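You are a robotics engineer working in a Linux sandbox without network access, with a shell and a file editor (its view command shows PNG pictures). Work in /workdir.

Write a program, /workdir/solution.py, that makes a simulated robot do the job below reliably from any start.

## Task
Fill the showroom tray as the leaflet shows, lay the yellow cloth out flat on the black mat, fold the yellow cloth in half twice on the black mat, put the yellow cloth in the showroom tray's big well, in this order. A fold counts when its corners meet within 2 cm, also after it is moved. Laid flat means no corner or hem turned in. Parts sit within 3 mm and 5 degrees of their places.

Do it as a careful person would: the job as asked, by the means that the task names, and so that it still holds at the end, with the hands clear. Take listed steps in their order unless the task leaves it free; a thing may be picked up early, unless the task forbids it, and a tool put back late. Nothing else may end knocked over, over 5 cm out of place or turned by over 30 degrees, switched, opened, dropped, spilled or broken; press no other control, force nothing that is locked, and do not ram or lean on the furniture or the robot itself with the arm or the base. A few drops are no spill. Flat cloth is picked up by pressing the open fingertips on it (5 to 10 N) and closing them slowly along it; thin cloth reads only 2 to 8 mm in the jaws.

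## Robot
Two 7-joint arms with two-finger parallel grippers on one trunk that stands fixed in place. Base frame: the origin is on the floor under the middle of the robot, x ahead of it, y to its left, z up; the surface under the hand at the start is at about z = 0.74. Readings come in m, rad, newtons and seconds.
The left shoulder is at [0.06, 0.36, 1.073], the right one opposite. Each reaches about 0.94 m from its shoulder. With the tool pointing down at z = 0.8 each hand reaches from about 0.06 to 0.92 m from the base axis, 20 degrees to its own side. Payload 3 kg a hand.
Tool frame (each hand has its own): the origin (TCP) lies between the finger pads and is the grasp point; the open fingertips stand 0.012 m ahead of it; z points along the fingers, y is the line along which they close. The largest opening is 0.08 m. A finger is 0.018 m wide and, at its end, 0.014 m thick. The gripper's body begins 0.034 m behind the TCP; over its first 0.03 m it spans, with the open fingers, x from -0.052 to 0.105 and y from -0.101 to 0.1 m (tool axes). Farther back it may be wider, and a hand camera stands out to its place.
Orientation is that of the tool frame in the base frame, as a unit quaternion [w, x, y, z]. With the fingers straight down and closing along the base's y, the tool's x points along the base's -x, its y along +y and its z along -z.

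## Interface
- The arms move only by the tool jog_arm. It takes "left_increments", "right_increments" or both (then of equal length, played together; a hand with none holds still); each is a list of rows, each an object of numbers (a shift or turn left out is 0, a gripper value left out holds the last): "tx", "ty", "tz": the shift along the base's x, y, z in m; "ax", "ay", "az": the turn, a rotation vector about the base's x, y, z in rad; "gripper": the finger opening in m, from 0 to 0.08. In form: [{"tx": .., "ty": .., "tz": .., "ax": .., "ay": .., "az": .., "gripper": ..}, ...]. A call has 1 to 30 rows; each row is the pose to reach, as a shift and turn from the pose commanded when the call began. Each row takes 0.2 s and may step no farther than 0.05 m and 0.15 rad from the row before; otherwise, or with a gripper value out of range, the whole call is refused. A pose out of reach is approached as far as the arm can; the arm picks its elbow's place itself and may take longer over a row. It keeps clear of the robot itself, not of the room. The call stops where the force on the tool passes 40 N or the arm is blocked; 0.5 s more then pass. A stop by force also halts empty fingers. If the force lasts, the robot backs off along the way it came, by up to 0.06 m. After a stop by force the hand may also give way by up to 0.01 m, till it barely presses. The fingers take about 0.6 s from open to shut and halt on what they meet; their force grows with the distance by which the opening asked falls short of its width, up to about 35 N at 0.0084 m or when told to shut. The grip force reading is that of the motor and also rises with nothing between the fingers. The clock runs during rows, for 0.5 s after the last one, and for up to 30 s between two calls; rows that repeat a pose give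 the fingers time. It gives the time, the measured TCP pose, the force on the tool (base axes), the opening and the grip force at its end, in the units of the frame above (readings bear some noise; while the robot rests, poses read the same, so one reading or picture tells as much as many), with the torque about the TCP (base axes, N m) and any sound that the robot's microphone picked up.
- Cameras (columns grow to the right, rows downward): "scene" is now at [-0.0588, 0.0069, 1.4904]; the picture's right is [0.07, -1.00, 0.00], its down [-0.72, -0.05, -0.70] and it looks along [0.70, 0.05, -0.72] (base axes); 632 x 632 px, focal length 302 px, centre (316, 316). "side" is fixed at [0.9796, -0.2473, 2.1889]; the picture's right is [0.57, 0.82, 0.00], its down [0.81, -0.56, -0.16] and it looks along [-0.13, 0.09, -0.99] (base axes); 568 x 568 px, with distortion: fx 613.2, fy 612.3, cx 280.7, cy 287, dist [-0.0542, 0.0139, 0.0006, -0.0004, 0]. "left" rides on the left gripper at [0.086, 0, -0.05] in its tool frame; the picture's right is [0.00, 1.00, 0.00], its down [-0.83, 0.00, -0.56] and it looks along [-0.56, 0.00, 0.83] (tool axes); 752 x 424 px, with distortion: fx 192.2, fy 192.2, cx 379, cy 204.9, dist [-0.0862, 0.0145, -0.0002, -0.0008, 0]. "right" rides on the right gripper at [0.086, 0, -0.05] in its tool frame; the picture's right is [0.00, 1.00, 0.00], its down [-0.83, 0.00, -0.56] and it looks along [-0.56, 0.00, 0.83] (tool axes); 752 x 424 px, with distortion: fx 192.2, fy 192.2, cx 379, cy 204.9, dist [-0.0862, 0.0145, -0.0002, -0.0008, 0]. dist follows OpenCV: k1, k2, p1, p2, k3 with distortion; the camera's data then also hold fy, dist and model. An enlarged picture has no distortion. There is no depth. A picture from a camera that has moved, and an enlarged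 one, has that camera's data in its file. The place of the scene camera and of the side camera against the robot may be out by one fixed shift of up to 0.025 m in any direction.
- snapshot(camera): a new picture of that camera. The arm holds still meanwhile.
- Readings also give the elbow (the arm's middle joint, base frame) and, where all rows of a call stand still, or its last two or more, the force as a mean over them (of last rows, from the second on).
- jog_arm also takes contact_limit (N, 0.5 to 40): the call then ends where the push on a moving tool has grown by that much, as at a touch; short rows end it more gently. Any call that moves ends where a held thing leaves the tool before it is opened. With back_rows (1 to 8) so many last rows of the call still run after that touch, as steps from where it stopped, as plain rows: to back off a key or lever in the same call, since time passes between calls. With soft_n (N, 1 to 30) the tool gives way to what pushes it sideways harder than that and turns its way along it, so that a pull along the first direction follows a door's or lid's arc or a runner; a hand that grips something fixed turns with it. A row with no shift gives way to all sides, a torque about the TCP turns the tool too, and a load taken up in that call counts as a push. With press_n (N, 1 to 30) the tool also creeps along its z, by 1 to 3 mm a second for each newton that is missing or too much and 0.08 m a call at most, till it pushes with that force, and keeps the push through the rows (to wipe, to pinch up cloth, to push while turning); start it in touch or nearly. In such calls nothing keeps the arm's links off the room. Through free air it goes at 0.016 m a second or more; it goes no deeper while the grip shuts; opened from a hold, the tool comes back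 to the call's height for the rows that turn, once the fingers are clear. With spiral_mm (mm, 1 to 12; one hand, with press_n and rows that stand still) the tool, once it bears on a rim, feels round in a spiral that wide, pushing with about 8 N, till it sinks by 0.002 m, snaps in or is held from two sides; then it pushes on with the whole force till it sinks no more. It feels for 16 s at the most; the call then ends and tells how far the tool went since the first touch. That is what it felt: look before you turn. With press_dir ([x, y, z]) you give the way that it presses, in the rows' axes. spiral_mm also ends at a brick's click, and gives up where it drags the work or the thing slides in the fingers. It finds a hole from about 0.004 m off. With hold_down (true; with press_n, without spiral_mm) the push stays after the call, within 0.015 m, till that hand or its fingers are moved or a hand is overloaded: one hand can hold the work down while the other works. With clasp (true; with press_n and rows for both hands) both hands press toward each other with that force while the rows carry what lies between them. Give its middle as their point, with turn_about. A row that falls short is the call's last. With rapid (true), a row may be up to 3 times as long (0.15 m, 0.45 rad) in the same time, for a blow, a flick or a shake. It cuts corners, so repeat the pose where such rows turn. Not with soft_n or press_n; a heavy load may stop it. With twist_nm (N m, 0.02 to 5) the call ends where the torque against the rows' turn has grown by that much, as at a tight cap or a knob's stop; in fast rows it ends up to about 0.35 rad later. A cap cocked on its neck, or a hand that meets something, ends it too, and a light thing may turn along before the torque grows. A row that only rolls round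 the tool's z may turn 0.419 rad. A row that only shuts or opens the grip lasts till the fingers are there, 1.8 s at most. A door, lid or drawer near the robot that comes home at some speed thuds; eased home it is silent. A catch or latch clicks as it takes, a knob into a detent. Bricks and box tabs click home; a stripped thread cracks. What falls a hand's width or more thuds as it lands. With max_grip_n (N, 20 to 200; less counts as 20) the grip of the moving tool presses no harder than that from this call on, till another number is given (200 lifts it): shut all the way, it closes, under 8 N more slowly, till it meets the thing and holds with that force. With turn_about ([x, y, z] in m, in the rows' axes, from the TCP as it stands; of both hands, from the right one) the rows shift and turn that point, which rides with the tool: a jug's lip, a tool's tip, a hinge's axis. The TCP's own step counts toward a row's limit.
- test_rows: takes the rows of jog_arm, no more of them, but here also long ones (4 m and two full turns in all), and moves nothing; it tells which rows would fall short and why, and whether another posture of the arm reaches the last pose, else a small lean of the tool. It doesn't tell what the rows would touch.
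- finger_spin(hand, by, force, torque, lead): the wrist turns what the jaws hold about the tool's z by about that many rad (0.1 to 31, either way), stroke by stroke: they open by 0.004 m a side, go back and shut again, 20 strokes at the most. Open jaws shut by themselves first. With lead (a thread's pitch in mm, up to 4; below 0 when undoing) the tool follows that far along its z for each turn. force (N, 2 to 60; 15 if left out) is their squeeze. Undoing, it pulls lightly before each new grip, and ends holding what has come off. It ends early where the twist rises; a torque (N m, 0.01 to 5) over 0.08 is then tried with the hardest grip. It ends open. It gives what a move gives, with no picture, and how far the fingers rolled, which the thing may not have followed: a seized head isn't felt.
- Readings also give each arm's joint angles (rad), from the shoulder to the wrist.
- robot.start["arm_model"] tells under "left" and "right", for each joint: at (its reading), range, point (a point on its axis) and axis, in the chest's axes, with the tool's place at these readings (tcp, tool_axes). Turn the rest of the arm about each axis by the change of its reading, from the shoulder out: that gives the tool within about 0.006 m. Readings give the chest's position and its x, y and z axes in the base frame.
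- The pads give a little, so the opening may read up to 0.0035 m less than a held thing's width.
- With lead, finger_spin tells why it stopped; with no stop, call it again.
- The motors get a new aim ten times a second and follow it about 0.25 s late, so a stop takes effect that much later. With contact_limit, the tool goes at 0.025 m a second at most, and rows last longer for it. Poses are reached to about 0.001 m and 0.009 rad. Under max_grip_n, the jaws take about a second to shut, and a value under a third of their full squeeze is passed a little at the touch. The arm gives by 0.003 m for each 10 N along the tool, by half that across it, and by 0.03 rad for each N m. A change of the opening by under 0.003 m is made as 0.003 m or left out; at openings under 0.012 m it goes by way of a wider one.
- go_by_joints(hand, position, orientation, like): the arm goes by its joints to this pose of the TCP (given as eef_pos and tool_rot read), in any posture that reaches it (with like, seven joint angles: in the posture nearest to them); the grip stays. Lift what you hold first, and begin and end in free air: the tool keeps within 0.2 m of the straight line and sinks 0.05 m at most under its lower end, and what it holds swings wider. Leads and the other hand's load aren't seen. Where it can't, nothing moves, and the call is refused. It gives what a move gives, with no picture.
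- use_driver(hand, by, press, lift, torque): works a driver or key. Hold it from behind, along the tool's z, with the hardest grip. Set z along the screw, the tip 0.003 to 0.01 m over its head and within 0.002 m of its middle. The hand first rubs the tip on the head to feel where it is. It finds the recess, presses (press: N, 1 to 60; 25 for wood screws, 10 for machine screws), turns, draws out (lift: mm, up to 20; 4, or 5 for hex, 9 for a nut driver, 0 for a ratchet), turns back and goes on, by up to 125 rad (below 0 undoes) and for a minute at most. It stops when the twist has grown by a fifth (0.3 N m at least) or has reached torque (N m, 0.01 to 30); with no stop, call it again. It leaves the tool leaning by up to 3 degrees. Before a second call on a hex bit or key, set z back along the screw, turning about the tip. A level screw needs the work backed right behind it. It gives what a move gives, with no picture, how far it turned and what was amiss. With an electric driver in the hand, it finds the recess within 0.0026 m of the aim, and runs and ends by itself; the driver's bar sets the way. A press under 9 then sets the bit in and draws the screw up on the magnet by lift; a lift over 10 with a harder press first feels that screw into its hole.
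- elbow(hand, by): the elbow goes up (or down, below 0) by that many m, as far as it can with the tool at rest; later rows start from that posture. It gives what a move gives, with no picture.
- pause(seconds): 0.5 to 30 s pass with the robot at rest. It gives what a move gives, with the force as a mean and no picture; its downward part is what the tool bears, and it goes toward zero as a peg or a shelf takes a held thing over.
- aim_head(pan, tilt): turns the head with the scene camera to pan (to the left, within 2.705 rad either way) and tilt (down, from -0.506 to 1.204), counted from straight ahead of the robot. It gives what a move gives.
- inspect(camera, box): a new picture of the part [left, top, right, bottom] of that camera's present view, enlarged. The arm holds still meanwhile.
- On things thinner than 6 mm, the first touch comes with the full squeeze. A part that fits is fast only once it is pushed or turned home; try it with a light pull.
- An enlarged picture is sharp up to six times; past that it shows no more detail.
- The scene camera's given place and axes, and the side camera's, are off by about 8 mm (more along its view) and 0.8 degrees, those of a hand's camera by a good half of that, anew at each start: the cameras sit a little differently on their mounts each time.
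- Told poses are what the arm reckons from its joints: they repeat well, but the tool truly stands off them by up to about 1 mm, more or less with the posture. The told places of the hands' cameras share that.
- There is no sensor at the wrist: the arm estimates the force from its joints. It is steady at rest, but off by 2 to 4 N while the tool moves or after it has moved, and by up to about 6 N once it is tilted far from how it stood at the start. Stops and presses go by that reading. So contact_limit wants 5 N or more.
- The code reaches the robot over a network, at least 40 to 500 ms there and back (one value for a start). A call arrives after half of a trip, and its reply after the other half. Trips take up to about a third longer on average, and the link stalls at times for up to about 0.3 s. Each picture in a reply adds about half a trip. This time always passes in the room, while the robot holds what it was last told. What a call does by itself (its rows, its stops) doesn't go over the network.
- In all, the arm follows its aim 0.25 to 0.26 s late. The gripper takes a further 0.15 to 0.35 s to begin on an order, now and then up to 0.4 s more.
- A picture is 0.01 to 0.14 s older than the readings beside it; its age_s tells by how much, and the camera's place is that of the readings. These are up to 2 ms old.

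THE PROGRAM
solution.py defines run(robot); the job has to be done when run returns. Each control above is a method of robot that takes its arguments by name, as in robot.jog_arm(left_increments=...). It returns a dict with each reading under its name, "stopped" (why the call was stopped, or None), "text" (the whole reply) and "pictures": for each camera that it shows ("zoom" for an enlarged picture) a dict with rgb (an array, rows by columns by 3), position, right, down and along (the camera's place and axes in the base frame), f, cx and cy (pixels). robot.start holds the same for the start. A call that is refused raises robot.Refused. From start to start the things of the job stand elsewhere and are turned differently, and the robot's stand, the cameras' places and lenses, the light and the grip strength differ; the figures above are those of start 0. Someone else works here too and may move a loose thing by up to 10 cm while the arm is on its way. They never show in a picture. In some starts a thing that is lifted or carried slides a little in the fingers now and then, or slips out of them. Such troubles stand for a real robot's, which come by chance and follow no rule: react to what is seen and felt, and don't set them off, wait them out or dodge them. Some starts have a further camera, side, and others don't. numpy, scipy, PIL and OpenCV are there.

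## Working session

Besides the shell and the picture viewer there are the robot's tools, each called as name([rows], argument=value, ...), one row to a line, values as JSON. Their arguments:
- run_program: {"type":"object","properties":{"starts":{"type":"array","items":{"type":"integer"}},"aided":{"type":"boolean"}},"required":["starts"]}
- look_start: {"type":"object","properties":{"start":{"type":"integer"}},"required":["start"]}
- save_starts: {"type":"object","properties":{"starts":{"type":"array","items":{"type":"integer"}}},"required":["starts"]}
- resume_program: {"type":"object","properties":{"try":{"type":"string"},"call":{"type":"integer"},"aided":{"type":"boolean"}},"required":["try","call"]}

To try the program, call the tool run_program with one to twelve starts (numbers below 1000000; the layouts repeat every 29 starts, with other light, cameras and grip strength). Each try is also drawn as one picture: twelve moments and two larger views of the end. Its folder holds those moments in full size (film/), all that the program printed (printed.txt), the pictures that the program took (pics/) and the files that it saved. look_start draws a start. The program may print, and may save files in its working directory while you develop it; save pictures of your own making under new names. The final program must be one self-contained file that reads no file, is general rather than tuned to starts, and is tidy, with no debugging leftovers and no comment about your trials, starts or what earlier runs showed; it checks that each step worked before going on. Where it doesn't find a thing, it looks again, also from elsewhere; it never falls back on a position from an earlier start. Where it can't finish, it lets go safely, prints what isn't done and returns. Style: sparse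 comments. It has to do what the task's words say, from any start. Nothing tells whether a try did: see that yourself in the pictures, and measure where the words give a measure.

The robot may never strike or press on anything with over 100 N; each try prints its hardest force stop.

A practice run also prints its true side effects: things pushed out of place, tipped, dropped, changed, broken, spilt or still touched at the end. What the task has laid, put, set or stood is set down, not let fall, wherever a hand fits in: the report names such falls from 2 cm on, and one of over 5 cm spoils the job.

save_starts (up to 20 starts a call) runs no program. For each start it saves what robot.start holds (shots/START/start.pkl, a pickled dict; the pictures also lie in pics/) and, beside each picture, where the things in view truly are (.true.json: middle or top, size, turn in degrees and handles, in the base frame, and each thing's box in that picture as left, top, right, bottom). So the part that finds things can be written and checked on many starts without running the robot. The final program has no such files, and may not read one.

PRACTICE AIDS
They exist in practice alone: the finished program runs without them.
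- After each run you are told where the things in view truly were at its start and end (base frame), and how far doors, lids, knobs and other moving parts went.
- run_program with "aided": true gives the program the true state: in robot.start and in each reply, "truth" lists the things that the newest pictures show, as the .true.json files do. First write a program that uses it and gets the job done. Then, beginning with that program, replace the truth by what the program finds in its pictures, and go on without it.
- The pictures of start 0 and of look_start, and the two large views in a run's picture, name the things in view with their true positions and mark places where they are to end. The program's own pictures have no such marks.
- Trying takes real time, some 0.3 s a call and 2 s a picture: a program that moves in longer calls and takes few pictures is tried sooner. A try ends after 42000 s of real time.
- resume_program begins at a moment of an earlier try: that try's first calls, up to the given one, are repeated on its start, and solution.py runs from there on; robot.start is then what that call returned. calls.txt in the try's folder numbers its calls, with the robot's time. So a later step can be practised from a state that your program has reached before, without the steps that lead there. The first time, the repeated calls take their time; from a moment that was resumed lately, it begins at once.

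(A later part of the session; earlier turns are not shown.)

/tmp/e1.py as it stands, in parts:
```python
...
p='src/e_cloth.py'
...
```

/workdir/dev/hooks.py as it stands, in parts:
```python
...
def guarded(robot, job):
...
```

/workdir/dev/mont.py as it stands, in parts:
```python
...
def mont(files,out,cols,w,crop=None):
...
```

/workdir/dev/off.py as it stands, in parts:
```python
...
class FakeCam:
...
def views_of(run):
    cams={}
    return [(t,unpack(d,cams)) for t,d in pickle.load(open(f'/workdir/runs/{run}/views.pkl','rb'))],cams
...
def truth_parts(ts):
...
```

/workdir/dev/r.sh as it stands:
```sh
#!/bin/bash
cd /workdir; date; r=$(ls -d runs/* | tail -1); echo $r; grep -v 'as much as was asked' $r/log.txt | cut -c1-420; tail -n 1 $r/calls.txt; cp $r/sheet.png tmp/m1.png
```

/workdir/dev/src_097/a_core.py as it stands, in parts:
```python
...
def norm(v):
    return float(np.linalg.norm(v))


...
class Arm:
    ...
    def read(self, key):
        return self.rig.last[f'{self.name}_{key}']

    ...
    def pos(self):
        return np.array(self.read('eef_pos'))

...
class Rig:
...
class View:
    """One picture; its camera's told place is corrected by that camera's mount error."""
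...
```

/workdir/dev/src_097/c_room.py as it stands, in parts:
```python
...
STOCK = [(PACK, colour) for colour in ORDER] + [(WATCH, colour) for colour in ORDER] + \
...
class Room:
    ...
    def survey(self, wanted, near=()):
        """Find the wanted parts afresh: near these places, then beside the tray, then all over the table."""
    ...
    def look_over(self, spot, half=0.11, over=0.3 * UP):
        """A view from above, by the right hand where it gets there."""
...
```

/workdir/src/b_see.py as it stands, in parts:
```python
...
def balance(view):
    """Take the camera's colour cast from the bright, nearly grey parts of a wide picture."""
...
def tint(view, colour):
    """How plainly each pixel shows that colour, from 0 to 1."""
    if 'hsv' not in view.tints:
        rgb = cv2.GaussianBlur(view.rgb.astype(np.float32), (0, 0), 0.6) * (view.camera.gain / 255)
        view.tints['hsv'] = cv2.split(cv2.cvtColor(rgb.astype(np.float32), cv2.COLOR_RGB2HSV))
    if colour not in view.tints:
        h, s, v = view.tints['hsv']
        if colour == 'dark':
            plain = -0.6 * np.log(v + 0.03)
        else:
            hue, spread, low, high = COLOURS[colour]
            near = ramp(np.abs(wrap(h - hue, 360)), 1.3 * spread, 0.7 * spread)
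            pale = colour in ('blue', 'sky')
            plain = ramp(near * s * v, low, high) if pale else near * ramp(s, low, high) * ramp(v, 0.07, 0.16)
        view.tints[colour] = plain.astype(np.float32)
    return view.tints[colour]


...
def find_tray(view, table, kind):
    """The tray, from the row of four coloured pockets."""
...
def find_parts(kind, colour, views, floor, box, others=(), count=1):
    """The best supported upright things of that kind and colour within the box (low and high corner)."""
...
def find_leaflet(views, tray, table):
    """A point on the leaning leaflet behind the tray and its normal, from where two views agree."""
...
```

View /workdir/tmp/m1.png

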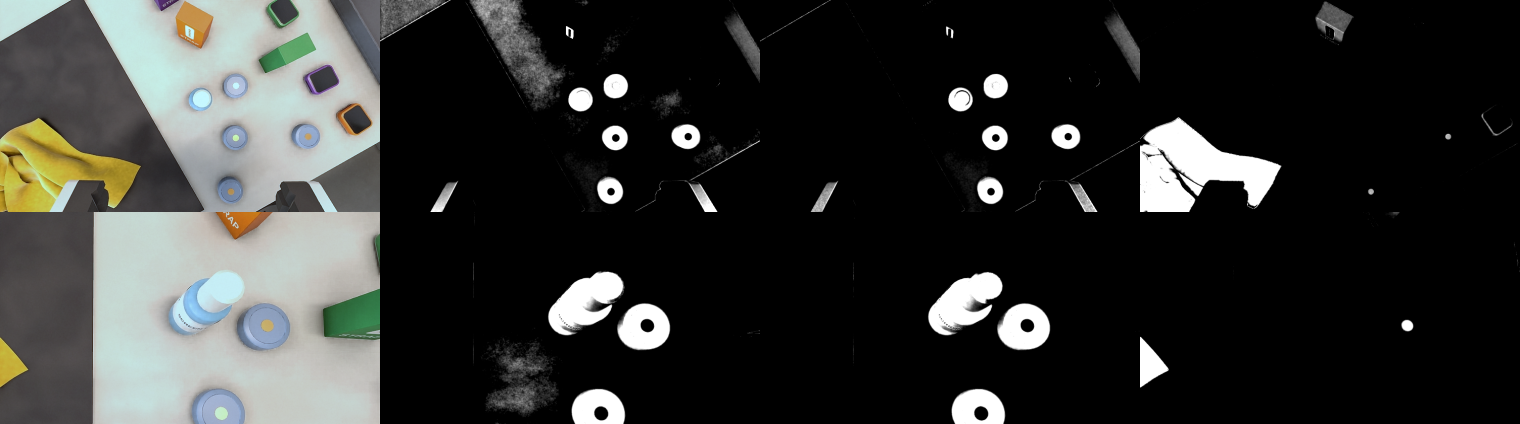

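save_starts(starts=[1000,1001,1002,1003,1004,1005,1006,1007,1008,1009,1010,1011,1012,1013,1014,1015,1016,1017,1018,1019])

```text
shots/1000: start.pkl, pics/000_scene.true.json, pics/000_right.true.json, pics/000_left.true.json, pics/000_side.true.json
shots/1001: start.pkl, pics/000_scene.true.json, pics/000_right.true.json, pics/000_left.true.json, pics/000_side.true.json
shots/1002: start.pkl, pics/000_scene.true.json, pics/000_right.true.json, pics/000_left.true.json, pics/000_side.true.json
shots/1003: start.pkl, pics/000_scene.true.json, pics/000_right.true.json, pics/000_left.true.json, pics/000_side.true.json
shots/1004: start.pkl, pics/000_scene.true.json, pics/000_right.true.json, pics/000_left.true.json, pics/000_side.true.json
shots/1005: start.pkl, pics/000_scene.true.json, pics/000_right.true.json, pics/000_left.true.json, pics/000_side.true.json
shots/1006: start.pkl, pics/000_scene.true.json, pics/000_right.true.json, pics/000_left.true.json, pics/000_side.true.json
shots/1007: start.pkl, pics/000_scene.true.json, pics/000_right.true.json, pics/000_left.true.json, pics/000_side.true.json
shots/1008: start.pkl, pics/000_scene.true.json, pics/000_right.true.json, pics/000_left.true.json, pics/000_side.true.json
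shots/1009: start.pkl, pics/000_scene.true.json, pics/000_right.true.json, pics/000_left.true.json, pics/000_side.true.json
shots/1010: start.pkl, pics/000_scene.true.json, pics/000_right.true.json, pics/000_left.true.json, pics/000_side.true.json
shots/1011: start.pkl, pics/000_scene.true.json, pics/000_right.true.json, pics/000_left.true.json, pics/000_side.true.json
shots/1012: start.pkl, pics/000_scene.true.json, pics/000_right.true.json, pics/000_left.true.json, pics/000_side.true.json
shots/1013: start.pkl, pics/000_scene.true.json, pics/000_right.true.json, pics/000_left.true.json, pics/000_side.true.json
shots/1014: start.pkl, pics/000_scene.true.json, pics/000_right.true.json, pics/000_left.true.json, pics/000_side.true.json
shots/1015: start.pkl, pics/000_scene.true.json, pics/000_right.true.json, pics/000_left.true.json, pics/000_side.true.json
shots/1016: start.pkl, pics/000_scene.true.json, pics/000_right.true.json, pics/000_left.true.json, pics/000_side.true.json
shots/1017: start.pkl, pics/000_scene.true.json, pics/000_right.true.json, pics/000_left.true.json, pics/000_side.true.json
shots/1018: start.pkl, pics/000_scene.true.json, pics/000_right.true.json, pics/000_left.true.json, pics/000_side.true.json
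shots/1019: start.pkl, pics/000_scene.true.json, pics/000_right.true.json, pics/000_left.true.json, pics/000_side.true.json
```

```bash
cd /workdir && cat > tmp/a.py <<'E'
from dev.off import *
seen={}
for f in glob.glob('shots/*/pics/000_right.png')+glob.glob('runs/*/pics/000_right.png'):
    s=int(f.split('/')[1].split('start')[-1].split('_')[0]); seen[s]=f
R=[]
for s,f in seen.items():
    for c in ('right','left','scene'):
        im=cv2.imread(f.replace('right',c))
        if im is None: continue
        v=View.__new__(View); v.rgb=im[...,::-1].copy(); v.camera=FakeCam(c); balance(v)
        g=im.mean(-1).astype(np.float32); noise=np.median(np.abs(g-cv2.medianBlur(g,3)))
        sharp=np.percentile(np.abs(cv2.Laplacian(cv2.GaussianBlur(g,(0,0),0.7),cv2.CV_32F)),99.5)/np.percentile(g,90)
        R.append((s,c,v.camera.gain,np.percentile(g,90),(im.max(-1)>=250).mean(),noise,sharp,im))
print(len(seen))
for name,key in (('cast',lambda r:-np.ptp(r[2])),('dark',lambda r:r[3]),('clip',lambda r:-r[4]),('noise',lambda r:-r[5]),('blur',lambda r:r[6])):
    print(name,[(r[0],r[1],np.round(r[2],2).tolist() if name=='cast' else round(abs(float(key(r))),3)) for r in sorted(R,key=key)[:9]])
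ims=[]
for key in (lambda r:-np.ptp(r[2]),lambda r:r[3],lambda r:-r[4],lambda r:r[6]):
    ims+=[r[-1] for r in sorted([r for r in R if r[1]!='scene'],key=key)[:4]]
mont(ims,'tmp/m1.png',4,380)
E
python3 tmp/a.py
```

```text
86
cast [(179, 'right', [0.81, 1.06, 1.21]), (1009, 'right', [1.1, 1.03, 0.89]), (26, 'left', [0.92, 1.02, 1.08]), (1008, 'left', [0.93, 1.0, 1.09]), (19, 'right', [1.08, 1.01, 0.92]), (165, 'scene', [1.08, 1.01, 0.92]), (1014, 'left', [0.93, 0.99, 1.09]), (166, 'left', [0.93, 1.01, 1.08]), (3, 'left', [0.93, 1.01, 1.07])]
dark [(176, 'scene', 117.667), (1, 'left', 127.333), (168, 'right', 128.333), (158, 'scene', 128.333), (1015, 'right', 132.0), (148, 'left', 137.667), (1015, 'scene', 139.0), (17, 'scene', 142.0), (1005, 'left', 142.333)]
clip [(178, 'right', 0.203), (149, 'right', 0.144), (155, 'left', 0.142), (180, 'left', 0.12), (26, 'left', 0.114), (170, 'left', 0.112), (161, 'right', 0.112), (155, 'right', 0.111), (1017, 'left', 0.107)]
noise [(3, 'scene', 1.0), (23, 'left', 1.0), (23, 'scene', 1.0), (1019, 'right', 1.0), (5, 'left', 1.0), (9, 'left', 1.0), (1006, 'right', 1.0), (1006, 'scene', 1.0), (1005, 'scene', 1.0)]
blur [(171, 'left', 0.114), (1010, 'left', 0.115), (1012, 'right', 0.115), (1008, 'right', 0.118), (24, 'left', 0.118), (166, 'right', 0.118), (148, 'right', 0.119), (5, 'right', 0.12), (21, 'right', 0.121)]
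```

View /workdir/tmp/m1.png

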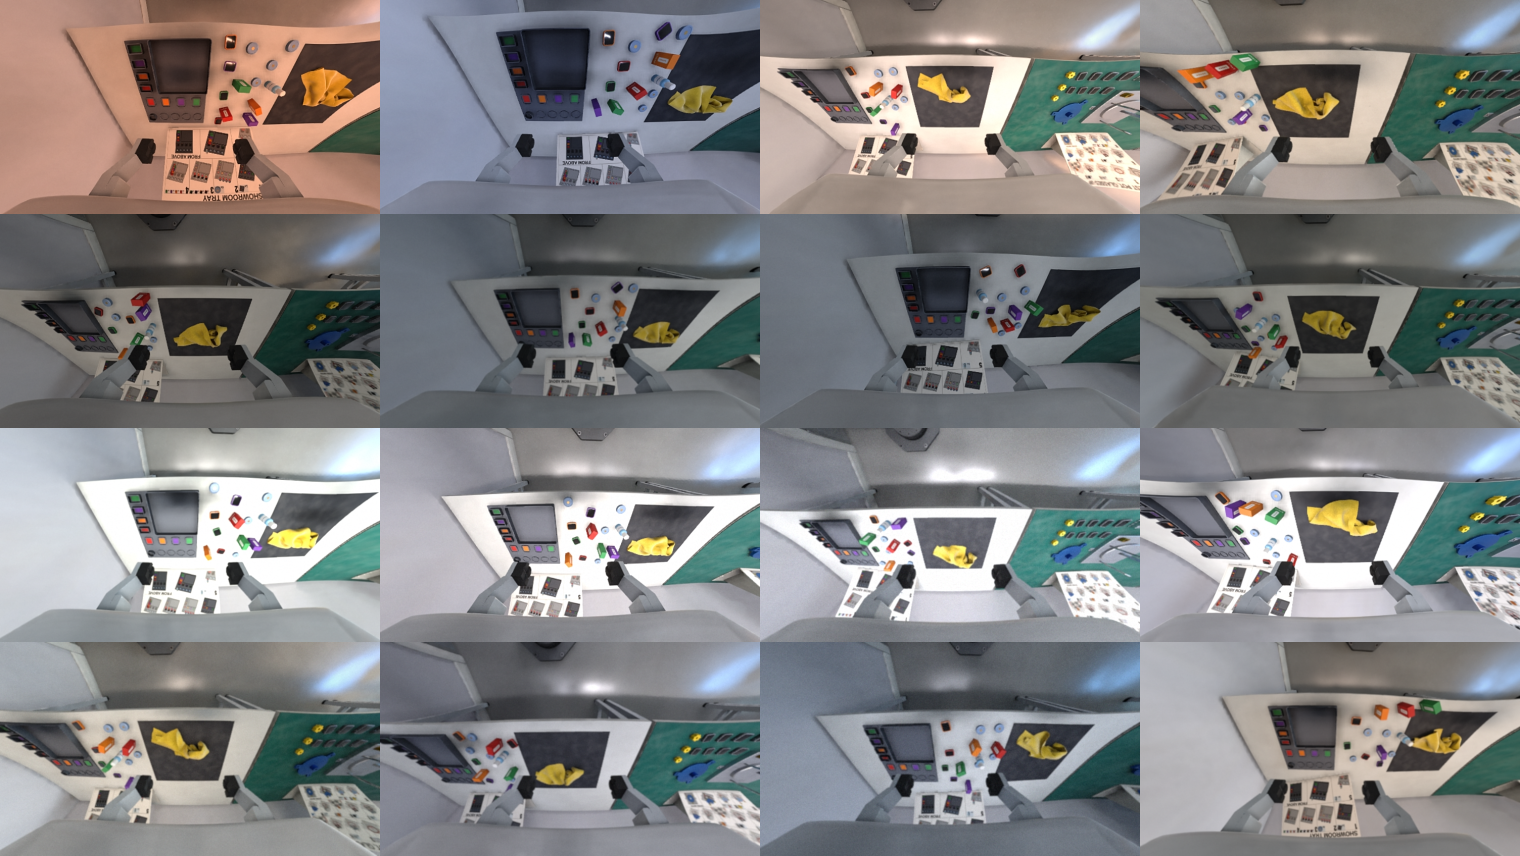

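```bash
cd /workdir && cat > tmp/e.py <<'E'
from dev.ed import sub
sub('src/b_see.py',('''        rgb = cv2.GaussianBlur(view.rgb.astype(np.float32), (0, 0), 0.6) * (view.camera.gain / 255)
        view.tints['hsv'] = cv2.split(cv2.cvtColor(rgb.astype(np.float32), cv2.COLOR_RGB2HSV))
''','''        rgb, gain = cv2.GaussianBlur(view.rgb / np.float32(255), (0, 0), 0.6), view.camera.gain.astype(np.float32)
        white = np.where(rgb > 0.95, rgb * gain, np.inf).min(-1, keepdims=True)
        view.tints['hsv'] = cv2.split(cv2.cvtColor(np.minimum(rgb * gain, white), cv2.COLOR_RGB2HSV))
'''))
E
PYTHONPATH=. python3 tmp/e.py; cat > tmp/a.py <<'E'
from dev.off import *
for run in ('101_start179','101_start178','097_start168'):
    vs,cams=views_of(run)
    V=[v for t,v in vs]; old=cams['right'].gain.copy()
    balance(V[0])
    P=truth_parts(V[12].things)
    floor=lambda xy:0.74+0*np.asarray(xy)[...,0]
    t0=time.time(); tint(V[1],'red'); print(old,cams['right'].gain,time.time()-t0, V[1].tints['hsv'][0].dtype)
    print([[(p.kind.name[0],round(float(t.support),2),round(norm(t.pos-p.pos)*1000,1)) for t in find_parts(p.kind,p.colour,V[11:16],floor,(p.pos[:2]-0.03,p.pos[:2]+0.03),[q for q in P if q is not p])] for p in P])
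E
python3 tmp/a.py
cat > dev/el.py <<'E'

_rn = Rig.note
def _rn2(self, reply):
    r = _rn(self, reply)
    if SPY[0].t > 50: print(SPY[0].t, np.round(self.right.pose, 2), np.round(self.right.read('joint angles'), 2), np.round(self.right.read('elbow'), 2))
    return r
Rig.note = _rn2
def job(robot):
    room = Room(Rig(robot)); room.find_tray(); room.find_leaflet(); print(room.survey(STOCK))
    print(robot.start['arm_model']['right']['range'])
    for spot in ((0.559, -0.137), (0.56, 0.06), (0.56, -0.3)):
        for over in ((0.06, 0, 0.26), (-0.06, 0.07, 0.26), (-0.06, -0.07, 0.26)):
            room.look_over(np.array(spot), 0.08, np.array(over))
    return 'done'
def run(robot): guarded(robot, job)
E
dev/mk.sh el
```

```text
[0.8861 1.0597 1.0787] [0.7793 1.0641 1.293 ] 0.025697708129882812 float32
[[('b', 0.91, 1.1)], [('c', 0.88, 0.6)], [('w', 0.78, 0.9)], [('s', 0.9, 1.0)], [('c', 0.69, 0.5)], [('w', 0.83, 1.0)], [('s', 0.77, 1.7)], [('c', 0.83, 0.4)], [('w', 0.66, 1.1)], [('s', 0.94, 1.5)], [('c', 0.87, 0.5)], [('w', 0.64, 1.7)], [('s', 0.84, 0.7)]]
[1.0169 1.0014 0.9821] [1.0169 1.0014 0.9821] 0.020977020263671875 float32
[[('b', 0.84, 0.5)], [('c', 0.86, 0.6)], [('w', 0.59, 0.3)], [('s', 0.78, 0.5)], [('c', 0.64, 0.7)], [('w', 0.57, 1.1)], [('s', 0.8, 0.6)], [('c', 0.58, 0.2)], [('w', 0.5, 0.9)], [('s', 0.65, 1.2)], [('c', 0.78, 0.8)], [('w', 0.62, 0.6)], [('s', 0.92, 0.4)]]
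[1.0224 1.     0.9799] [1.0237 1.     0.9798] 0.02700018882751465 float32
[[('b', 0.92, 0.1)], [('c', 0.86, 0.7)], [('w', 0.66, 0.5)], [('s', 0.84, 0.4)], [('c', 0.81, 0.4)], [('w', 0.7, 0.7)], [('s', 0.76, 0.5)], [('c', 0.77, 0.7)], [('w', 0.7, 1.1)], [('s', 0.92, 0.4)], [('c', 0.86, 0.1)], [('w', 0.73, 0.6)], [('s', 0.9, 0.4)]]
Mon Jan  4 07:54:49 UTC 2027
```

run_program(starts=[179], aided=true)

```text
start 179: the program ran to its end; ended at 99 s after 70 calls; force stops 0; side effects: none; picture: runs/103_start179/film.png
truly, at the start (base frame, m): small cleaner bottle middle [0.69, 0.039, 0.78], turned -2.0 degrees; round watch charger middle [0.572, -0.066, 0.746], turned 121.0 degrees; green watch head middle [0.74, -0.127, 0.745], turned -86.0 degrees; green strap pack middle [0.686, -0.083, 0.772], turned 87.0 degrees; round watch charger middle [0.682, -0.016, 0.746], turned 125.0 degrees; purple watch head middle [0.629, -0.125, 0.745], turned 177.0 degrees; purple strap pack middle [0.841, 0.002, 0.772], turned -88.0 degrees; round watch charger middle [0.62, 0.021, 0.746], turned -17.0 degrees; orange watch head middle [0.558, -0.137, 0.745], turned -86.0 degrees; orange strap pack middle [0.775, -0.001, 0.772], turned 31.0 degrees; round watch charger middle [0.559, 0.064, 0.746], turned -28.0 degrees; red watch head middle [0.876, -0.127, 0.745], turned 87.0 degrees; red strap pack middle [0.812, -0.113, 0.772], turned 106.0 degrees; yellow cloth middle [0.713, 0.288, 0.758], its own corners [[0.732, 0.367, 0.743], [0.719, 0.275, 0.743], [0.65, 0.158, 0.743], [0.661, 0.35, 0.755]], 30% lying open; black mat top [0.73, 0.29, 0.742], turned -90.0 degrees; showroom tray's big well top [0.638, -0.285, 0.748], turned -90.0 degrees
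truly, at the end (base frame, m): small cleaner bottle middle [0.69, 0.039, 0.78], turned -2.0 degrees; round watch charger middle [0.572, -0.066, 0.746], turned 121.0 degrees; green watch head middle [0.74, -0.127, 0.745], turned -86.0 degrees; green strap pack middle [0.686, -0.083, 0.772], turned 87.0 degrees; round watch charger middle [0.682, -0.016, 0.746], turned 125.0 degrees; purple watch head middle [0.629, -0.125, 0.745], turned 177.0 degrees; purple strap pack middle [0.841, 0.002, 0.772], turned -88.0 degrees; round watch charger middle [0.62, 0.021, 0.746], turned -17.0 degrees; orange watch head middle [0.558, -0.137, 0.745], turned -86.0 degrees; orange strap pack middle [0.775, -0.001, 0.772], turned 31.0 degrees; round watch charger middle [0.559, 0.064, 0.746], turned -28.0 degrees; red watch head middle [0.876, -0.127, 0.745], turned 87.0 degrees; red strap pack middle [0.812, -0.113, 0.772], turned 106.0 degrees; yellow cloth middle [0.713, 0.288, 0.758], its own corners [[0.732, 0.367, 0.743], [0.719, 0.275, 0.743], [0.65, 0.158, 0.743], [0.661, 0.35, 0.755]], 30% lying open; black mat top [0.73, 0.29, 0.742], turned -90.0 degrees; showroom tray's big well top [0.638, -0.285, 0.748], turned -90.0 degrees
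done
```

```bash
cd /workdir && dev/r.sh
```

```text
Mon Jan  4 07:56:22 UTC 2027
runs/103_start179
51.2 [ 0.57 -0.09  0.95 -0.52  0.6  -0.  ] [ 0.35  0.19  0.21  2.23 -1.    0.68 -1.27] [ 0.18 -0.3   1.37]
[]
[[-2.86234, 2.86234], [-1.72788, 1.72788], [-2.86234, 2.86234], [0.10472, 3.03687], [-2.86234, 2.86234], [-0.57596, 3.12414], [-3.64774, 2.07694]]
56.2 [ 0.56 -0.14  0.92  0.    0.4   0.  ] [ 0.13  0.15  0.24  2.42 -0.74  0.26 -2.09] [ 0.18 -0.32  1.37]
57.6 [ 0.47 -0.07  0.91 -0.01  0.75  0.01] [ 0.43  0.1   0.2   2.49 -1.78  0.44 -0.86] [ 0.15 -0.3   1.38]
58.6 [ 0.47 -0.07  0.98  0.    0.74 -0.01] [ 0.42 -0.1   0.2   2.55 -1.42  0.4  -1.23] [ 0.1  -0.32  1.4 ]
61.1 [ 0.56  0.    0.98 -0.01  0.   -0.  ] [ 0.36  0.32  0.28  1.9  -0.11  0.94 -2.44] [ 0.21 -0.28  1.35]
64.0 [ 0.47 -0.21  0.91  0.    0.75 -0.  ] [ 0.27 -0.04  0.04  2.64 -2.28  0.27 -0.62] [ 0.13 -0.34  1.39]
65.8 [ 0.47 -0.21  0.98  0.    0.75 -0.  ] [ 0.18 -0.26  0.06  2.71 -1.82  0.15 -1.14] [ 0.06 -0.36  1.4 ]
69.6 [ 0.64 -0.14  0.98  0.   -0.   -0.  ] [ 0.11  0.32  0.26  1.9  -0.1   0.94 -2.72] [ 0.23 -0.32  1.35]
71.3 [ 0.56  0.06  0.92 -0.    0.4  -0.  ] [ 0.56  0.41  0.16  2.   -0.69  0.52 -1.87] [ 0.22 -0.24  1.33]
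72.6 [ 0.47  0.13  0.91  0.    0.75 -0.  ] [ 0.94  0.41  0.    2.05 -1.3   0.61 -1.11] [ 0.18 -0.2   1.33]
74.1 [ 0.47 -0.01  0.91 -0.    0.75  0.01] [ 0.83  0.18 -0.1   2.38 -1.62  0.45 -0.92] [ 0.16 -0.26  1.37]
75.1 [ 0.47 -0.01  0.98 -0.    0.75  0.  ] [ 0.82  0.   -0.08  2.43 -1.35  0.48 -1.23] [ 0.12 -0.3   1.39]
77.6 [ 0.53  0.04  0.98 -0.01 -0.   -0.  ] [ 0.56  0.31  0.16  1.9  -0.06  0.94 -2.39] [ 0.2  -0.26  1.35]
79.7 [ 0.56 -0.3   0.92  0.01  0.4   0.  ] [ 0.18  0.05 -0.1   2.63 -0.3   0.07 -2.78] [ 0.16 -0.35  1.38]
81.8 [ 0.47 -0.23  0.91 -0.    0.75 -0.  ] [ 0.45 -0.06 -0.2   2.65 -2.38  0.26 -0.56] [ 0.12 -0.35  1.39]
82.9 [ 0.47 -0.23  0.98 -0.    0.75 -0.  ] [ 0.41 -0.29 -0.24  2.73 -1.87  0.18 -1.17] [ 0.06 -0.38  1.4 ]
86.0 [ 0.65 -0.17  0.98 -0.01 -0.    0.  ] [ 0.12  0.32  0.21  1.89 -0.08  0.94 -2.78] [ 0.23 -0.32  1.35]
   [91.3] the right forearm leant on something, up to 96 N | stopped in row 7 (right hand): the arm was blocked (forearm on something outside); the commanded pose is now the measured one
91.3 [ 0.5  -0.33  0.92  0.02  0.6  -0.02] [-1.75  0.49  1.61  2.67 -1.95  0.36 -1.58] [ 0.12 -0.52  1.35]
92.3 [ 0.5  -0.33  0.98  0.02  0.6  -0.02] [-2.08  0.56  1.97  2.73 -1.58  0.4  -1.92] [ 0.06 -0.52  1.36]
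   [94.9] the right forearm leant on something, up to 32 N | stopped (right hand): the arm was blocked; the commanded pose is now the measured one
94.9 [ 0.57 -0.35  0.95 -0.07  0.43  0.  ] [-1.61  0.47  1.54  2.49 -1.23  0.44 -2.15] [ 0.14 -0.51  1.35]
99.3 [ 0.5  -0.32  0.93 -2.36  0.2   0.  ] [-1.59  0.11  1.71  2.44 -0.3   0.9  -0.44] [ 0.14 -0.39  1.39]
70 99.3 s inspectcp: cannot stat 'runs/103_start179/sheet.png': No such file or directory
```

```bash
cd /workdir && cat src/d_tray.py
```

```text
# ---------------------------------------------------------------- filling the tray

PITCHES = np.array([0, 0.2, 0.35, 0.5, 0.65, 0.8])
IN_HAND = np.array([0.003, 0.0003, 0.003, 0.005, 0.01, 0.005])
PIVOTED = np.array([0.008, 0.0003, 0.008, 0.005, 0.2, 0.005])


def turns_of(kind):
    return np.arange(24) * math.pi / 12 if kind.round else np.arange(4) * math.pi / 2


def span(kind, turn):
    """Width between the jaws when the hand is turned by this against the thing."""
    core = kind.half[:2] - kind.radius
    return 0.019 if kind is BOTTLE else round(2 * (kind.radius + core @ np.abs(along(turn))[::-1]), 4)


def hold_poses(arm, kind, pos, yaw):
    """Hand poses for an upright thing, by turn and pitch; low things are held clear of the pockets' rims."""
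    turn, pitch = np.meshgrid(turns_of(kind), PITCHES, indexing='ij')
    if kind.tall:
        ahead, rise = 0 * pitch, kind.half[2] - (0.012 if kind is PACK else 0.007) + 0 * pitch
    else:
        ahead = 0.006 * pitch * np.cos(pitch) - TIP * np.sin(pitch)
        rise = kind.rim + 0.0008 - kind.half[2] + 0.009 * np.sin(pitch) + TIP * np.cos(pitch)
    yaw = yaw + turn
    return arm.unwrap(np.stack([pos[0] + ahead * np.cos(yaw), pos[1] + ahead * np.sin(yaw), pos[2] + rise,
                                yaw, pitch, 0 * yaw], -1))


def mismatch(part, goal):
    """Distance and turn of a part against its place."""
    period = {PACK: math.pi, WATCH: 2 * math.pi}.get(part.kind, 1e-9)
    return norm(part.pos - goal.pos), abs(wrap(part.yaw - goal.yaw, period))


def next_feeler(tries):
    """Where the pocket most likely is, given these (offset, height) misses; close to it a part sinks into the chamfer."""
    if not tries:
        return np.zeros(2)
    spots = 0.001 * lattice(np.arange(-5, 5.1, 0.5), np.arange(-4, 4.1, 0.5))
    offsets, heights = map(np.array, zip(*tries))
    off = np.abs(spots[:, None] - offsets).max(-1)
    rims = heights + np.clip(0.0024 - off, 0, 0.0018)
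    rims -= rims.sum(1, keepdims=True) / (len(tries) + 1)
    cost = ((spots / [0.002, 0.0016]) ** 2).sum(1) + np.minimum((rims / 0.0006) ** 2, 5).sum(1) + 8 * (off < 0.0009).sum(1)
    return spots[np.argmin(cost)]


def failures(failed, arm, poses):
    """How often this arm has already failed at about these poses."""
    return sum(np.linalg.norm((poses - pose) * [1, 1, 1, 0.03, 0.03, 0], axis=-1) < 0.012
               for other, pose in failed if other is arm)


class Holds:
    """The ways in which a hand may hold a part at one place: their merits, and the loose parts in their way."""

    def __init__(self, room, arm, part, place, skew, margin, failed):
        self.arm, self.part, self.place, self.skew = arm, part, place, skew
        self.poses = poses = hold_poses(arm, part.kind, place.pos, place.yaw + skew)
        self.openings = np.array([span(part.kind, turn + skew) + margin for turn in turns_of(part.kind)])
        gaps = {}
        for opening in set(self.openings):
            rows = self.openings == opening
            for owner, gap in room.gaps(arm, poses[rows], opening, [p for p in room.parts if p is not part]).items():
                gaps.setdefault(owner, np.zeros(poses.shape[:2]))[rows] = gap.reshape(-1, len(PITCHES))
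        slack = np.minimum(arm.slack(poses), arm.slack(raised(poses, 0.09)))
        slack[np.linalg.norm(poses[..., :2] - room.berth(room.rig.other(arm))[:2], axis=-1) < 0.26] = -1
        blocked = np.array([gap <= 0.002 for gap in gaps.values()])
        loose = np.array([owner is not None and not owner.placed for owner in gaps])
        nearest = np.where(blocked, 0.008, list(gaps.values())).min(0, initial=0.008)
        merit = nearest + 0.3 * np.minimum(slack, 0.03) - 0.006 * PITCHES
        merit -= 0.4 * failures(failed, arm, poses)
        self.merit = np.where((slack > 0.004) & ~blocked[~loose].any(0), merit, -np.inf)
        self.owners, self.blocked = [owner for owner, free in zip(gaps, loose) if free], np.moveaxis(blocked[loose], 0, -1)

    def ways(self, put=None):
        """The best hold for each set of blockers, best first; with put, holds that serve at both places."""
        merit, blocked = self.merit[:, None], self.blocked[:, None]
        if put:
            index = np.arange(len(merit))
            alike = (index[:, None] - index) % {PACK: 2, WATCH: 4}.get(self.part.kind, 1) == 0
            swing = np.abs(self.poses[:, None, :, 3] - put.poses[..., 3])
            merit = np.where(alike[..., None], merit + put.merit - 0.001 * swing, -np.inf)
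            blocked = blocked | put.blocked
        merit, ways = merit - blocked.sum(-1), {}
        for i, j, p in zip(*np.unravel_index(np.argsort(-merit, axis=None)[:np.isfinite(merit).sum()], merit.shape)):
            crowd = tuple(itertools.compress(self.owners, blocked[i, j, p]))
            if crowd not in ways:
                hands = [(self.arm, holds.poses[k, p], holds.openings[k]) for holds, k in ((self, i), (put, j)) if holds]
                width = span(self.part.kind, turns_of(self.part.kind)[i])
                ways[crowd] = Move(merit[i, j, p], crowd, hands, self.arm, self.part, width, self.skew, put and put.place)
            if not crowd:
                break
        return list(ways.values())

    def free(self, put=None):
        return next((move for move in self.ways(put) if not move.crowd), None)


Move = collections.namedtuple('Move', 'merit crowd hands arm part width skew goal')


class Filler:
    def __init__(self, room):
        self.room, self.rig = room, room.rig
        tray = room.tray

        def place(kind, colour, xy):
            return Thing(kind, colour, tray.world(at(xy, kind.half[2])), tray.yaw - math.pi / 2)

        self.steps = [[place(CHARGER, 'blue', ring) for ring in RINGS[:4]],
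                      [place(WATCH, colour, POCKETS[colour]) for colour in ORDER],
                      [place(PACK, colour, SLOTS[colour]) for colour in ORDER],
                      [place(BOTTLE, 'sky', RINGS[4])]]
        self.yard = cv2.convexHull(np.array([part.pos[:2] for part in room.parts], np.float32))
        self.failed, self.checked = [], None

    # -- planning

    def final(self, place):
        return any(place in step for step in self.steps)

    def holds(self, arm, part, place=None, skew=0):
        return Holds(self.room, arm, part, place or part, skew, 0.006 if self.final(place) else 0.011, self.failed)

    def grips(self, part):
        """The holds of both hands; askew to the part's sides only where no square one reaches it."""
        for size in (0, 0.2, 0.4, 0.6) * (not part.fallen):
            found = [self.holds(arm, part, skew=skew) for arm in self.rig.arms[::-1] for skew in {size, -size}]
            found = [holds for holds in found if np.isfinite(holds.merit).any()]
            if found or part.kind.round:
                return found
        return []

    def spots(self, part):
        """Free places, the best first: the big well for tall parts, else roomy ones on the table."""
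        room, height = self.room, part.kind.half[2]
        low, high = self.yard.min((0, 1)), self.yard.max((0, 1))
        spots = [at(xy, room.table + height) for xy in
                 itertools.product(np.arange(low[0], high[0], 0.02), np.arange(low[1], high[1], 0.02))
                 if cv2.pointPolygonTest(self.yard, tuple(map(float, xy)), True) > 0.01 and room.off_mat(xy) > 0.005]
        spots += list(room.tray.world(lattice((-0.055, 0), (-0.055, 0, 0.055), [height])))
        others = [other for other in room.parts if other is not part]

        def merit(spot):
            far = [(norm((other.pos - spot)[:2]), other) for other in others]
            if min(d for d, _ in far) < 0.048 or norm(spot - part.pos) < 0.005:
                return -1
            clash = [d for d, other in far if not other.placed and other.kind.tall != part.kind.tall]
            return min(clash + [0.14]) + 0.3 * min(0.08, *(d for d, _ in far)) - 0.03 * norm(spot - part.pos) + \
                0.2 * (part.kind.tall and self.in_well(spot))

        return sorted((spot for spot in spots if merit(spot) > 0), key=merit, reverse=True)

    def in_well(self, pos):
        return np.abs((pos - self.room.tray.pos) @ self.room.tray.rot)[:2].max() < 0.085

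    def aside(self, part, put=None, spared=()):
        """A move to a free spot, clear of the spared hand poses, from which the right hand gets the part (to put)."""
        right = self.rig.right
        yaws = [0.0] if part.kind.round else np.arange(0, math.pi * (1 + (part.kind is WATCH)), math.pi / 6)
        for take in self.grips(part):
            moves, tried = [], set()
            for rank, spot in enumerate(self.spots(part) if take.free() else []):
                for place in (Thing(part.kind, part.colour, spot, yaw) for yaw in yaws):
                    if any(self.room.gaps(hand, pose, opening, [place])[place][0] < 0.006
                           for hand, pose, opening in spared):
                        continue
                    move = take.free(self.holds(take.arm, part, place, take.skew))
                    then = move and next(iter(self.holds(right, part, place).ways(put)), None)
                    if then and not (put and then.crowd):
                        moves.append(move._replace(merit=move.merit + max(then.merit, -0.01) - 0.0002 * rank))
                        tried.add(rank)
                if len(tried) >= (1 if self.in_well(spot) else 5):
                    break
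            if moves:
                return max(moves, key=lambda move: move.merit)
        return None

    def clear(self, move, spared=(), depth=0):
        """A move that takes away one of the parts that block this one."""
        spared = [*spared, *move.hands]
        found = next(filter(None, (self.aside(blocker, spared=spared) for blocker in move.crowd)), None)
        if found or depth > 1:
            return found
        ways = [way for blocker in move.crowd for take in self.grips(blocker) for way in take.ways()
                if way.crowd and move.part not in way.crowd]
        ways = sorted(ways, key=lambda way: -way.merit)[:3]
        return next(filter(None, (self.clear(way, spared, depth + 1) for way in ways)), None)

    def crosswise(self, part):
        """Hand poses and widths for a fallen part, with the jaws across it and first near its top."""
        kind, top = part.kind, part.rot[:, 2]
        sides = [(unit(np.cross(UP, top)), span(kind, 0))] if kind.round else \
            [(part.rot[:, k], 2 * kind.half[k]) for k in np.argsort(np.abs(part.rot[2, :2])) if abs(part.rot[2, k]) < 0.75]
        for end, (side, width), rise, pitch, sign in itertools.product(
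                (1, 0, -1), sides, (0, 0.006, 0.011), (0, -0.2, -0.35, 0.3, 0.55), (1, -1)):
            ahead = unit(np.cross(UP, sign * side))
            rot = np.c_[ahead, sign * side, np.cross(ahead, sign * side)]
            grip = part.pos + end * top * (kind.half[2] - 0.01) - rise * rot[:, 2]
            grip[2] = max(grip[2], self.room.floor(grip[:2]) + 0.017)
            yield np.r_[grip, tool_angles(rot @ rot_vec([0, pitch, 0]), 0)], width

    def righting(self, move, tips, spots):
        """The move, ended at a free spot where the part stands (tip 0) or lies with its top toward the shoulder."""
        room, part, (arm, start, opening) = self.room, move.part, move.hands[0]
        rot, others = tool_rot(start[3:]), [other for other in room.parts if other is not part]
        ahead, _, down = part.rot[:, 2] @ rot
        for tip, spot, turn in itertools.product(tips, spots, (0, 0.5, -0.3, 1.0, 2.0, 3.0)):
            pitch = wrap(math.atan2(ahead, -down) + tip)
            if not -0.4 < pitch < (0.8 if tip else 1.4) or turn > 1 and (tip or pitch > 0.8) or \
                    tip and (self.in_well(spot) or any(norm(other.pos - spot) < 0.075 for other in others)):
                continue
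            angles = arm.azimuth(spot) + arm.side * turn + math.pi * (tip < 0), pitch, 0
            swing = tool_rot(angles) @ rot.T
            goal = Thing(part.kind, part.colour, spot).rest(swing @ part.rot, room.floor(spot[:2]))
            end = arm.unwrap(np.r_[goal.pos + swing @ (start[:3] - part.pos), angles])
            if arm.slack(end) > 0.03 and not failures(self.failed, arm, end) and room.gap(arm, end, opening, others)[0] > 0.003:
                ended = move._replace(hands=[move.hands[0], (arm, end, opening)], goal=goal)
                if self.carriage(ended, start):
                    return ended
        return None

    def raising(self, part):
        """A move that stands a fallen part up; else one that lays it handier, or clears the way to it."""
        room, moves = self.room, []
        others, spots = [other for other in room.parts if other is not part], self.spots(part)
        for (pose, width), arm in itertools.product(self.crosswise(part), self.rig.arms[::-1]):
            start, opening = arm.unwrap(pose), width + 0.011 + 0.02 * abs(pose[5])
            if min(arm.slack([start, raised(start, 0.09)])) > 0.004 and failures(self.failed, arm, start) < 2:
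                gaps = room.gaps(arm, start, opening, others)
                crowd = tuple(other for other in others if gaps[other][0] < 0.002)
                moves += [Move(0, crowd, [(arm, start, opening)], arm, part, width, 0, None)] * bool(gaps[None][0] > 0.001)
        high = [move for move in moves if (move.hands[0][1][:3] - part.pos) @ part.rot[:, 2] > 0.01]
        tries = [(move, [0]) for move in high] + [(move, [-QUARTER, QUARTER]) for move in moves]
        found = next(filter(None, (self.righting(move, tips, spots) for move, tips in tries if not move.crowd)), None)
        blocked = {move.crowd: move for move in moves[::-1] if move.crowd}
        return found or next(filter(None, (self.clear(blocked[crowd]) for crowd in sorted(blocked, key=len))), None)

    def plan(self, goals):
        right, options = self.rig.right, []
        for part in self.room.parts:
            goal = next((goal for goal in goals if (goal.kind, goal.colour) == (part.kind, part.colour)), None)
            if goal and not part.placed and not part.fallen and (part.button_known or part.kind is not WATCH):
                put = self.holds(right, part, goal)
                options += [(way.merit, way, None) for way in self.holds(right, part).ways(put)]
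                options += [(way.merit - 1.1 - 0.3 * (way.arm is not right), way, put) for take in self.grips(part)
                            for way in take.ways()]
                options += [(way.merit - 3, way, None) for way in put.ways() if way.crowd]
        for _, way, put in sorted(options, key=lambda option: -option[0])[:25]:
            move = self.clear(way) if way.crowd else self.aside(way.part, put) if put else way
            if move:
                return move
        moves = (self.aside(part) for part in self.room.parts
                 if part.kind.tall and not part.placed and not self.in_well(part.pos))
        return next((move for move in moves if move and self.in_well(move.goal.pos)), None)

    # -- looking

    def close_view(self, arm, part):
        return arm.camera.zoom(part.world(cube([0, 0, 0], part.kind.half + 0.012)))

    def read_button(self, watch):
        """Turn the watch head's frame so that its button is on the +x side."""
        room, arm = self.room, self.rig.right
        room.park(self.rig.left)
        sights = sorted(((side, swing) for side in (0, math.pi) for swing in (0, 0.5, -0.5)),
                        key=lambda s: abs(s[1]) + 0.5 * math.cos(watch.yaw + sum(s) - arm.azimuth(watch.pos)))
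        for side, swing in sights:
            eye = watch.pos + at(0.15 * along(watch.yaw + side + swing), 0.17)
            line = np.linspace(watch.pos, eye, 40)[:20]
            if any(box_gap((line - part.pos) @ part.rot, -part.kind.half, part.kind.half).min() < 0.01
                   for part in room.parts if part.kind.tall):
                continue
            if not room.aim(arm, watch.pos, [eye]):
                continue
            view, seen = self.close_view(arm, watch), copy.copy(watch)
            others = [part for part in room.parts if part is not watch]
            fit([seen], [view], others, reaches=(0.005, 0.003, 0.002, 0.001, 0.001))
            if seen.support < 0.4:
                return False
            side = button_side(view, seen, others)
            if side:
                watch.rot, watch.button_known = seen.rot @ rot_z(math.pi * (side < 0)), True
                return True
        return True

    def strays(self, arm):
        """The loose parts that the hand's camera should show, but that are no longer where they were."""
        room, view, gone = self.room, arm.camera.snap(), []
        for part in room.parts:
            others = [other for other in room.parts if other is not part]
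            pixels = view.project(part.world(part.kind.skin))
            if part.placed or norm(part.pos - view.eye) > 0.3 or not view.sees(pixels, 5).all() or \
                    sample(hidden_mask(view, part, others), pixels).mean() > 0.25:
                continue
            for close in (False, True):
                seen = copy.copy(part)
                fit([seen], [self.close_view(arm, part) if close else view], others, reaches=(0.004, 0.002, 0.001))
                if seen.support > 0.2 and norm(seen.pos - part.pos) < 0.006:
                    break
            else:
                gone.append(part)
        return gone

    def refind(self, parts):
        room = self.room
        room.parts = [part for part in room.parts if part not in parts]
        missing = room.survey([(part.kind, part.colour) for part in parts], [part.pos[:2] for part in parts])
        if missing:
            raise Trouble('not found: ' + ', '.join(str(Thing(kind, colour, UP)) for kind, colour in missing))

    # -- moving

    def carriage(self, move, start):
        """The lowest free way for the part, held at this pose, to its goal."""
        room, part, load = self.room, move.part, copy.copy(move.part)
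        rot = tool_rot(start[3:])
        load.pos, load.rot = (part.pos - start[:3] - 0.007 * part.kind.tall * UP) @ rot, rot.T @ part.rot
        _, end, opening = move.hands[1]
        heights = room.table + end[2] - room.floor(move.goal.pos[:2]) + np.array([0.02, 0.028, 0.037, 0.044, 0.055, 0.075, 0.1])
        others = [other for other in room.parts if other is not part]
        return room.route(move.arm, start, end, heights[heights > start[2] + 0.003], opening, others, load)

    def take(self, move):
        """Grip the part; tell the way to its goal if that worked."""
        room, arm, part = self.room, move.arm, move.part
        _, pose, opening = move.hands[0]
        way = self.carriage(move, pose)
        if not way or not room.travel(arm, level(pose, room.table + 0.105), opening):
            note('no way', bool(way))
            self.failed += [(arm, pose), (arm, move.hands[1][1])][:2 - bool(way)]
            return None
        gone = [] if self.checked is part else self.strays(arm)
        before, others = copy.copy(part), [other for other in room.parts if other is not part]
        fit([part], [self.close_view(arm, part)], others, reaches=(0.006, 0.004, 0.002, 0.001, 0.001))
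        self.checked = part if gone else None
        if part.support < 0.35 or gone:
            note('gone', *gone, part.support)
            self.refind(set(gone) | ({part} if part.support < 0.35 else set()))
            return None
        turn = part.rot @ before.rot.T
        if norm(part.pos - before.pos) > 0.003 or abs(heading(turn[:, 0])) > 0.1:
            note('moved', part.pos - before.pos)
            return None
        pose = np.r_[part.pos + turn @ (pose[:3] - before.pos), pose[3] + heading(turn[:, 0]), pose[4:]]
        if arm.go(level(pose, arm.pos[2] - 0.004), pose, speed=0.05, contact_limit=8):
            arm.grip(0.0, rows=1, max_grip_n=25)
            if move.width - 0.005 < arm.width < opening - 0.008:
                return [level(pose, way[0][2]), *way[1:]]
            note('bad grip', arm.width)
        self.let_go(arm, opening)
        self.failed.append((arm, pose))
        self.refind([part])
        return None

    def let_go(self, arm, opening):
        arm.grip(opening, rows=3)
        for _ in range(3):
            if arm.go(raised(arm.pose, 0.02), level(arm.pose, max(self.room.table + 0.115, arm.pos[2] + 0.03)), speed=0.12):
                break

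    def look_in_hand(self, arm, part):
        """See how the held part has slid or swung between the fingers."""
        view, seen = self.close_view(arm, part), copy.copy(part)
        fit([seen], [view], play=IN_HAND, frame=arm.rot, reaches=(0.008, 0.006, 0.004, 0.002, 0.001, 0.001))
        if part.kind.tall and seen.support < 0.55:
            guesses = []
            for swing, slide in itertools.product((0, 0.3, -0.3, 0.6, -0.6, 0.9, -0.9, 1.2, -1.2), (0.011, 0)):
                guess, turn = copy.copy(part), rot_vec(swing * arm.rot[:, 1])
                guess.pos, guess.rot = arm.pos + turn @ (part.pos - arm.pos) + slide * arm.rot[:, 2], turn @ part.rot
                guesses.append(guess)
            swung = best_fit(guesses, [view], (), PIVOTED, arm.rot)
            if swung.support > seen.support + 0.1:
                seen, part.rot = swung, swung.rot
        note('in hand', part, seen, arm)
        slide = (seen.pos - part.pos) * (seen.support > 0.35)
        part.pos = part.pos + slide * ramp(np.array([norm(slide[:2])] * 2 + [abs(slide[2])]), 0.0012, 0.0025)

    def lower(self, arm, part, goal):
        """Bring the held part down into its place; tell whether it went in, feeling about if it meets a rim."""
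        pose, before, tries = arm.pose, arm.pos, []
        foot = part.pos + (goal.rot[:, 2] - part.rot[:, 2]) * part.kind.half[2] * self.final(goal)
        offset = (foot - arm.pos) @ arm.rot * [1, 0, 1]
        while len(tries) < 12:
            feeler = next_feeler(tries)
            pose[:3] = goal.pos - tool_rot(pose[3:]) @ offset + rot_z(pose[3]) @ at(feeler, 0)
            above = raised(pose, part.kind.rim + 0.003)
            if tries:
                arm.go(level(arm.pose, max(arm.pos[2] + 0.002, above[2])), speed=0.03)
            if arm.go(level(pose, max(arm.pos[2] - 0.003, above[2])), above, speed=0.05, contact_limit=8):
                arm.go(pose, speed=0.012, contact_limit=6)
            note('lowered', part, arm.pos - pose[:3], feeler * 1000)
            height = arm.pos[2] - pose[2]
            if arm.lost or height < 0.55 * part.kind.rim or not self.final(goal):
                return True
            tries.append((feeler + ((arm.pos - pose[:3]) @ rot_z(pose[3]))[:2], height - part.kind.rim))
            if len(tries) > 1 and min(excess for _, excess in tries) > 0.005:
                break
        part.pos = part.pos + arm.pos - before
        return False

    def carry(self, arm, part, way):
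        """Take the held part along this way; tell whether it got there."""
        width, offset, turn = arm.width, (part.pos - arm.pos) @ arm.rot, arm.rot.T @ part.rot
        arrived = arm.go(way[0], speed=0.05) and arm.go(*way[1:], speed=0.06 if part.kind.tall else 0.11)
        part.pos, part.rot, part.sunk = arm.pos + arm.rot @ offset, arm.rot @ turn, 0.0
        if not arrived and not arm.lost and arm.width > width - 0.005:
            arm.go(raised(arm.pose, self.room.table + part.kind.half[2] - part.pos[2]), speed=0.03, contact_limit=7)
        return arrived and arm.width > width - 0.005

    def follow_tray(self, measured=None):
        riders = [part for part in self.room.parts if part is not measured and self.room.off_tray(part.pos[:2]) < 0]
        self.room.follow_tray(riders + [goal for step in self.steps for goal in step])

    def make(self, move):
        room, arm, part, goal = self.room, move.arm, move.part, move.goal
        way = self.take(move)
        if not way:
            return
        origin, opening, place = copy.copy(part), max(arm.width + 0.008, move.hands[1][2]), goal
        part.placed = False
        for _ in range(4):
            if not self.carry(arm, part, way):
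                note('carry failed', part, arm.width, self.rig.last['stopped'])
                self.failed += [(arm, move.hands[1][1])] * (not arm.lost)
                self.let_go(arm, move.hands[0][2])
                self.refind([part])
                return
            self.look_in_hand(arm, part)
            held = move._replace(hands=[(arm, arm.pose, opening)])
            rescue = part.rot[:, 2] @ place.rot[:, 2] < 0.99 and self.righting(held, [0, -QUARTER, QUARTER], self.spots(part))
            if rescue:
                note('move', rescue)
                place, way = rescue.goal, self.carriage(rescue, arm.pose)
                continue
            if self.lower(arm, part, place):
                break
            place, way = origin, way[::-1]
        self.let_go(arm, opening)
        part.pos, part.rot = place.pos.copy(), place.rot @ rot_z(move.skew / 2)
        part.sunk = (room.tray.pos[2] + part.kind.rim + 0.001) * self.final(place)
        fit([part], [self.close_view(arm, part)], room.parts, reaches=(0.006, 0.005, 0.003, 0.002, 0.001, 0.001))
        note('set down', part, place, mismatch(part, place))
        play = 0.0027 + 0.0018 * part.kind.tall
        if self.final(goal) and (place is not goal or mismatch(part, goal)[0] > 0.8 * play):
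            self.follow_tray(part)
        off, turned = mismatch(part, goal)
        if part.support < 0.3:
            self.refind([part])
        elif self.final(goal) and off < play and turned < 0.075:
            part.placed = goal

    def unseated(self):
        """The placed parts that a look from above no longer shows in their places."""
        room, gone = self.room, []
        self.follow_tray()
        views = [view for spot in ((0.17, -0.04), (0, -0.12))
                 for view in room.look_down(self.rig.right, room.tray.world(at(spot, 0))[:2], 0.14, 0.26 * UP)]
        for part in room.parts:
            seen = copy.copy(part)
            fit([seen], views, [other for other in room.parts if other is not part], reaches=(0.004, 0.002, 0.001))
            note('check', seen, part.placed)
            if seen.support < 0.25 or mismatch(seen, part.placed)[0] > 0.004 + 0.002 * part.kind.tall:
                gone.append(part)
        return gone

    def next_move(self, goals):
        fallen = [part for part in self.room.parts if part.fallen]
        if fallen:
            move = next(filter(None, map(self.raising, fallen)), None) or self.plan(goals)
        elif goals[0].kind is WATCH:
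            watches = [part for part in self.room.parts if part.kind is WATCH and not part.placed]
            if not any(watch.button_known for watch in watches):
                lost = [watch for watch in watches if not self.read_button(watch)]
                if lost:
                    return self.refind(lost)
            move = self.plan(goals) or self.aside(watches[0])
        else:
            move = self.plan(goals)
        if move is None:
            raise Trouble(f'no way to get at the {goals[0]}')
        return move

    def fill(self):
        for _ in range(40):
            filled = [part.placed for part in self.room.parts]
            goals = next(filter(None, ([goal for goal in step if goal not in filled] for step in self.steps)), None)
            if not goals:
                gone = self.unseated()
                if not gone:
                    return
                self.refind(gone)
                continue
            move = self.next_move(goals)
            if move:
                self.room.park(self.rig.other(move.arm))
                note('move', move)
                self.make(move)
        raise Trouble('the tray is not filled')
```

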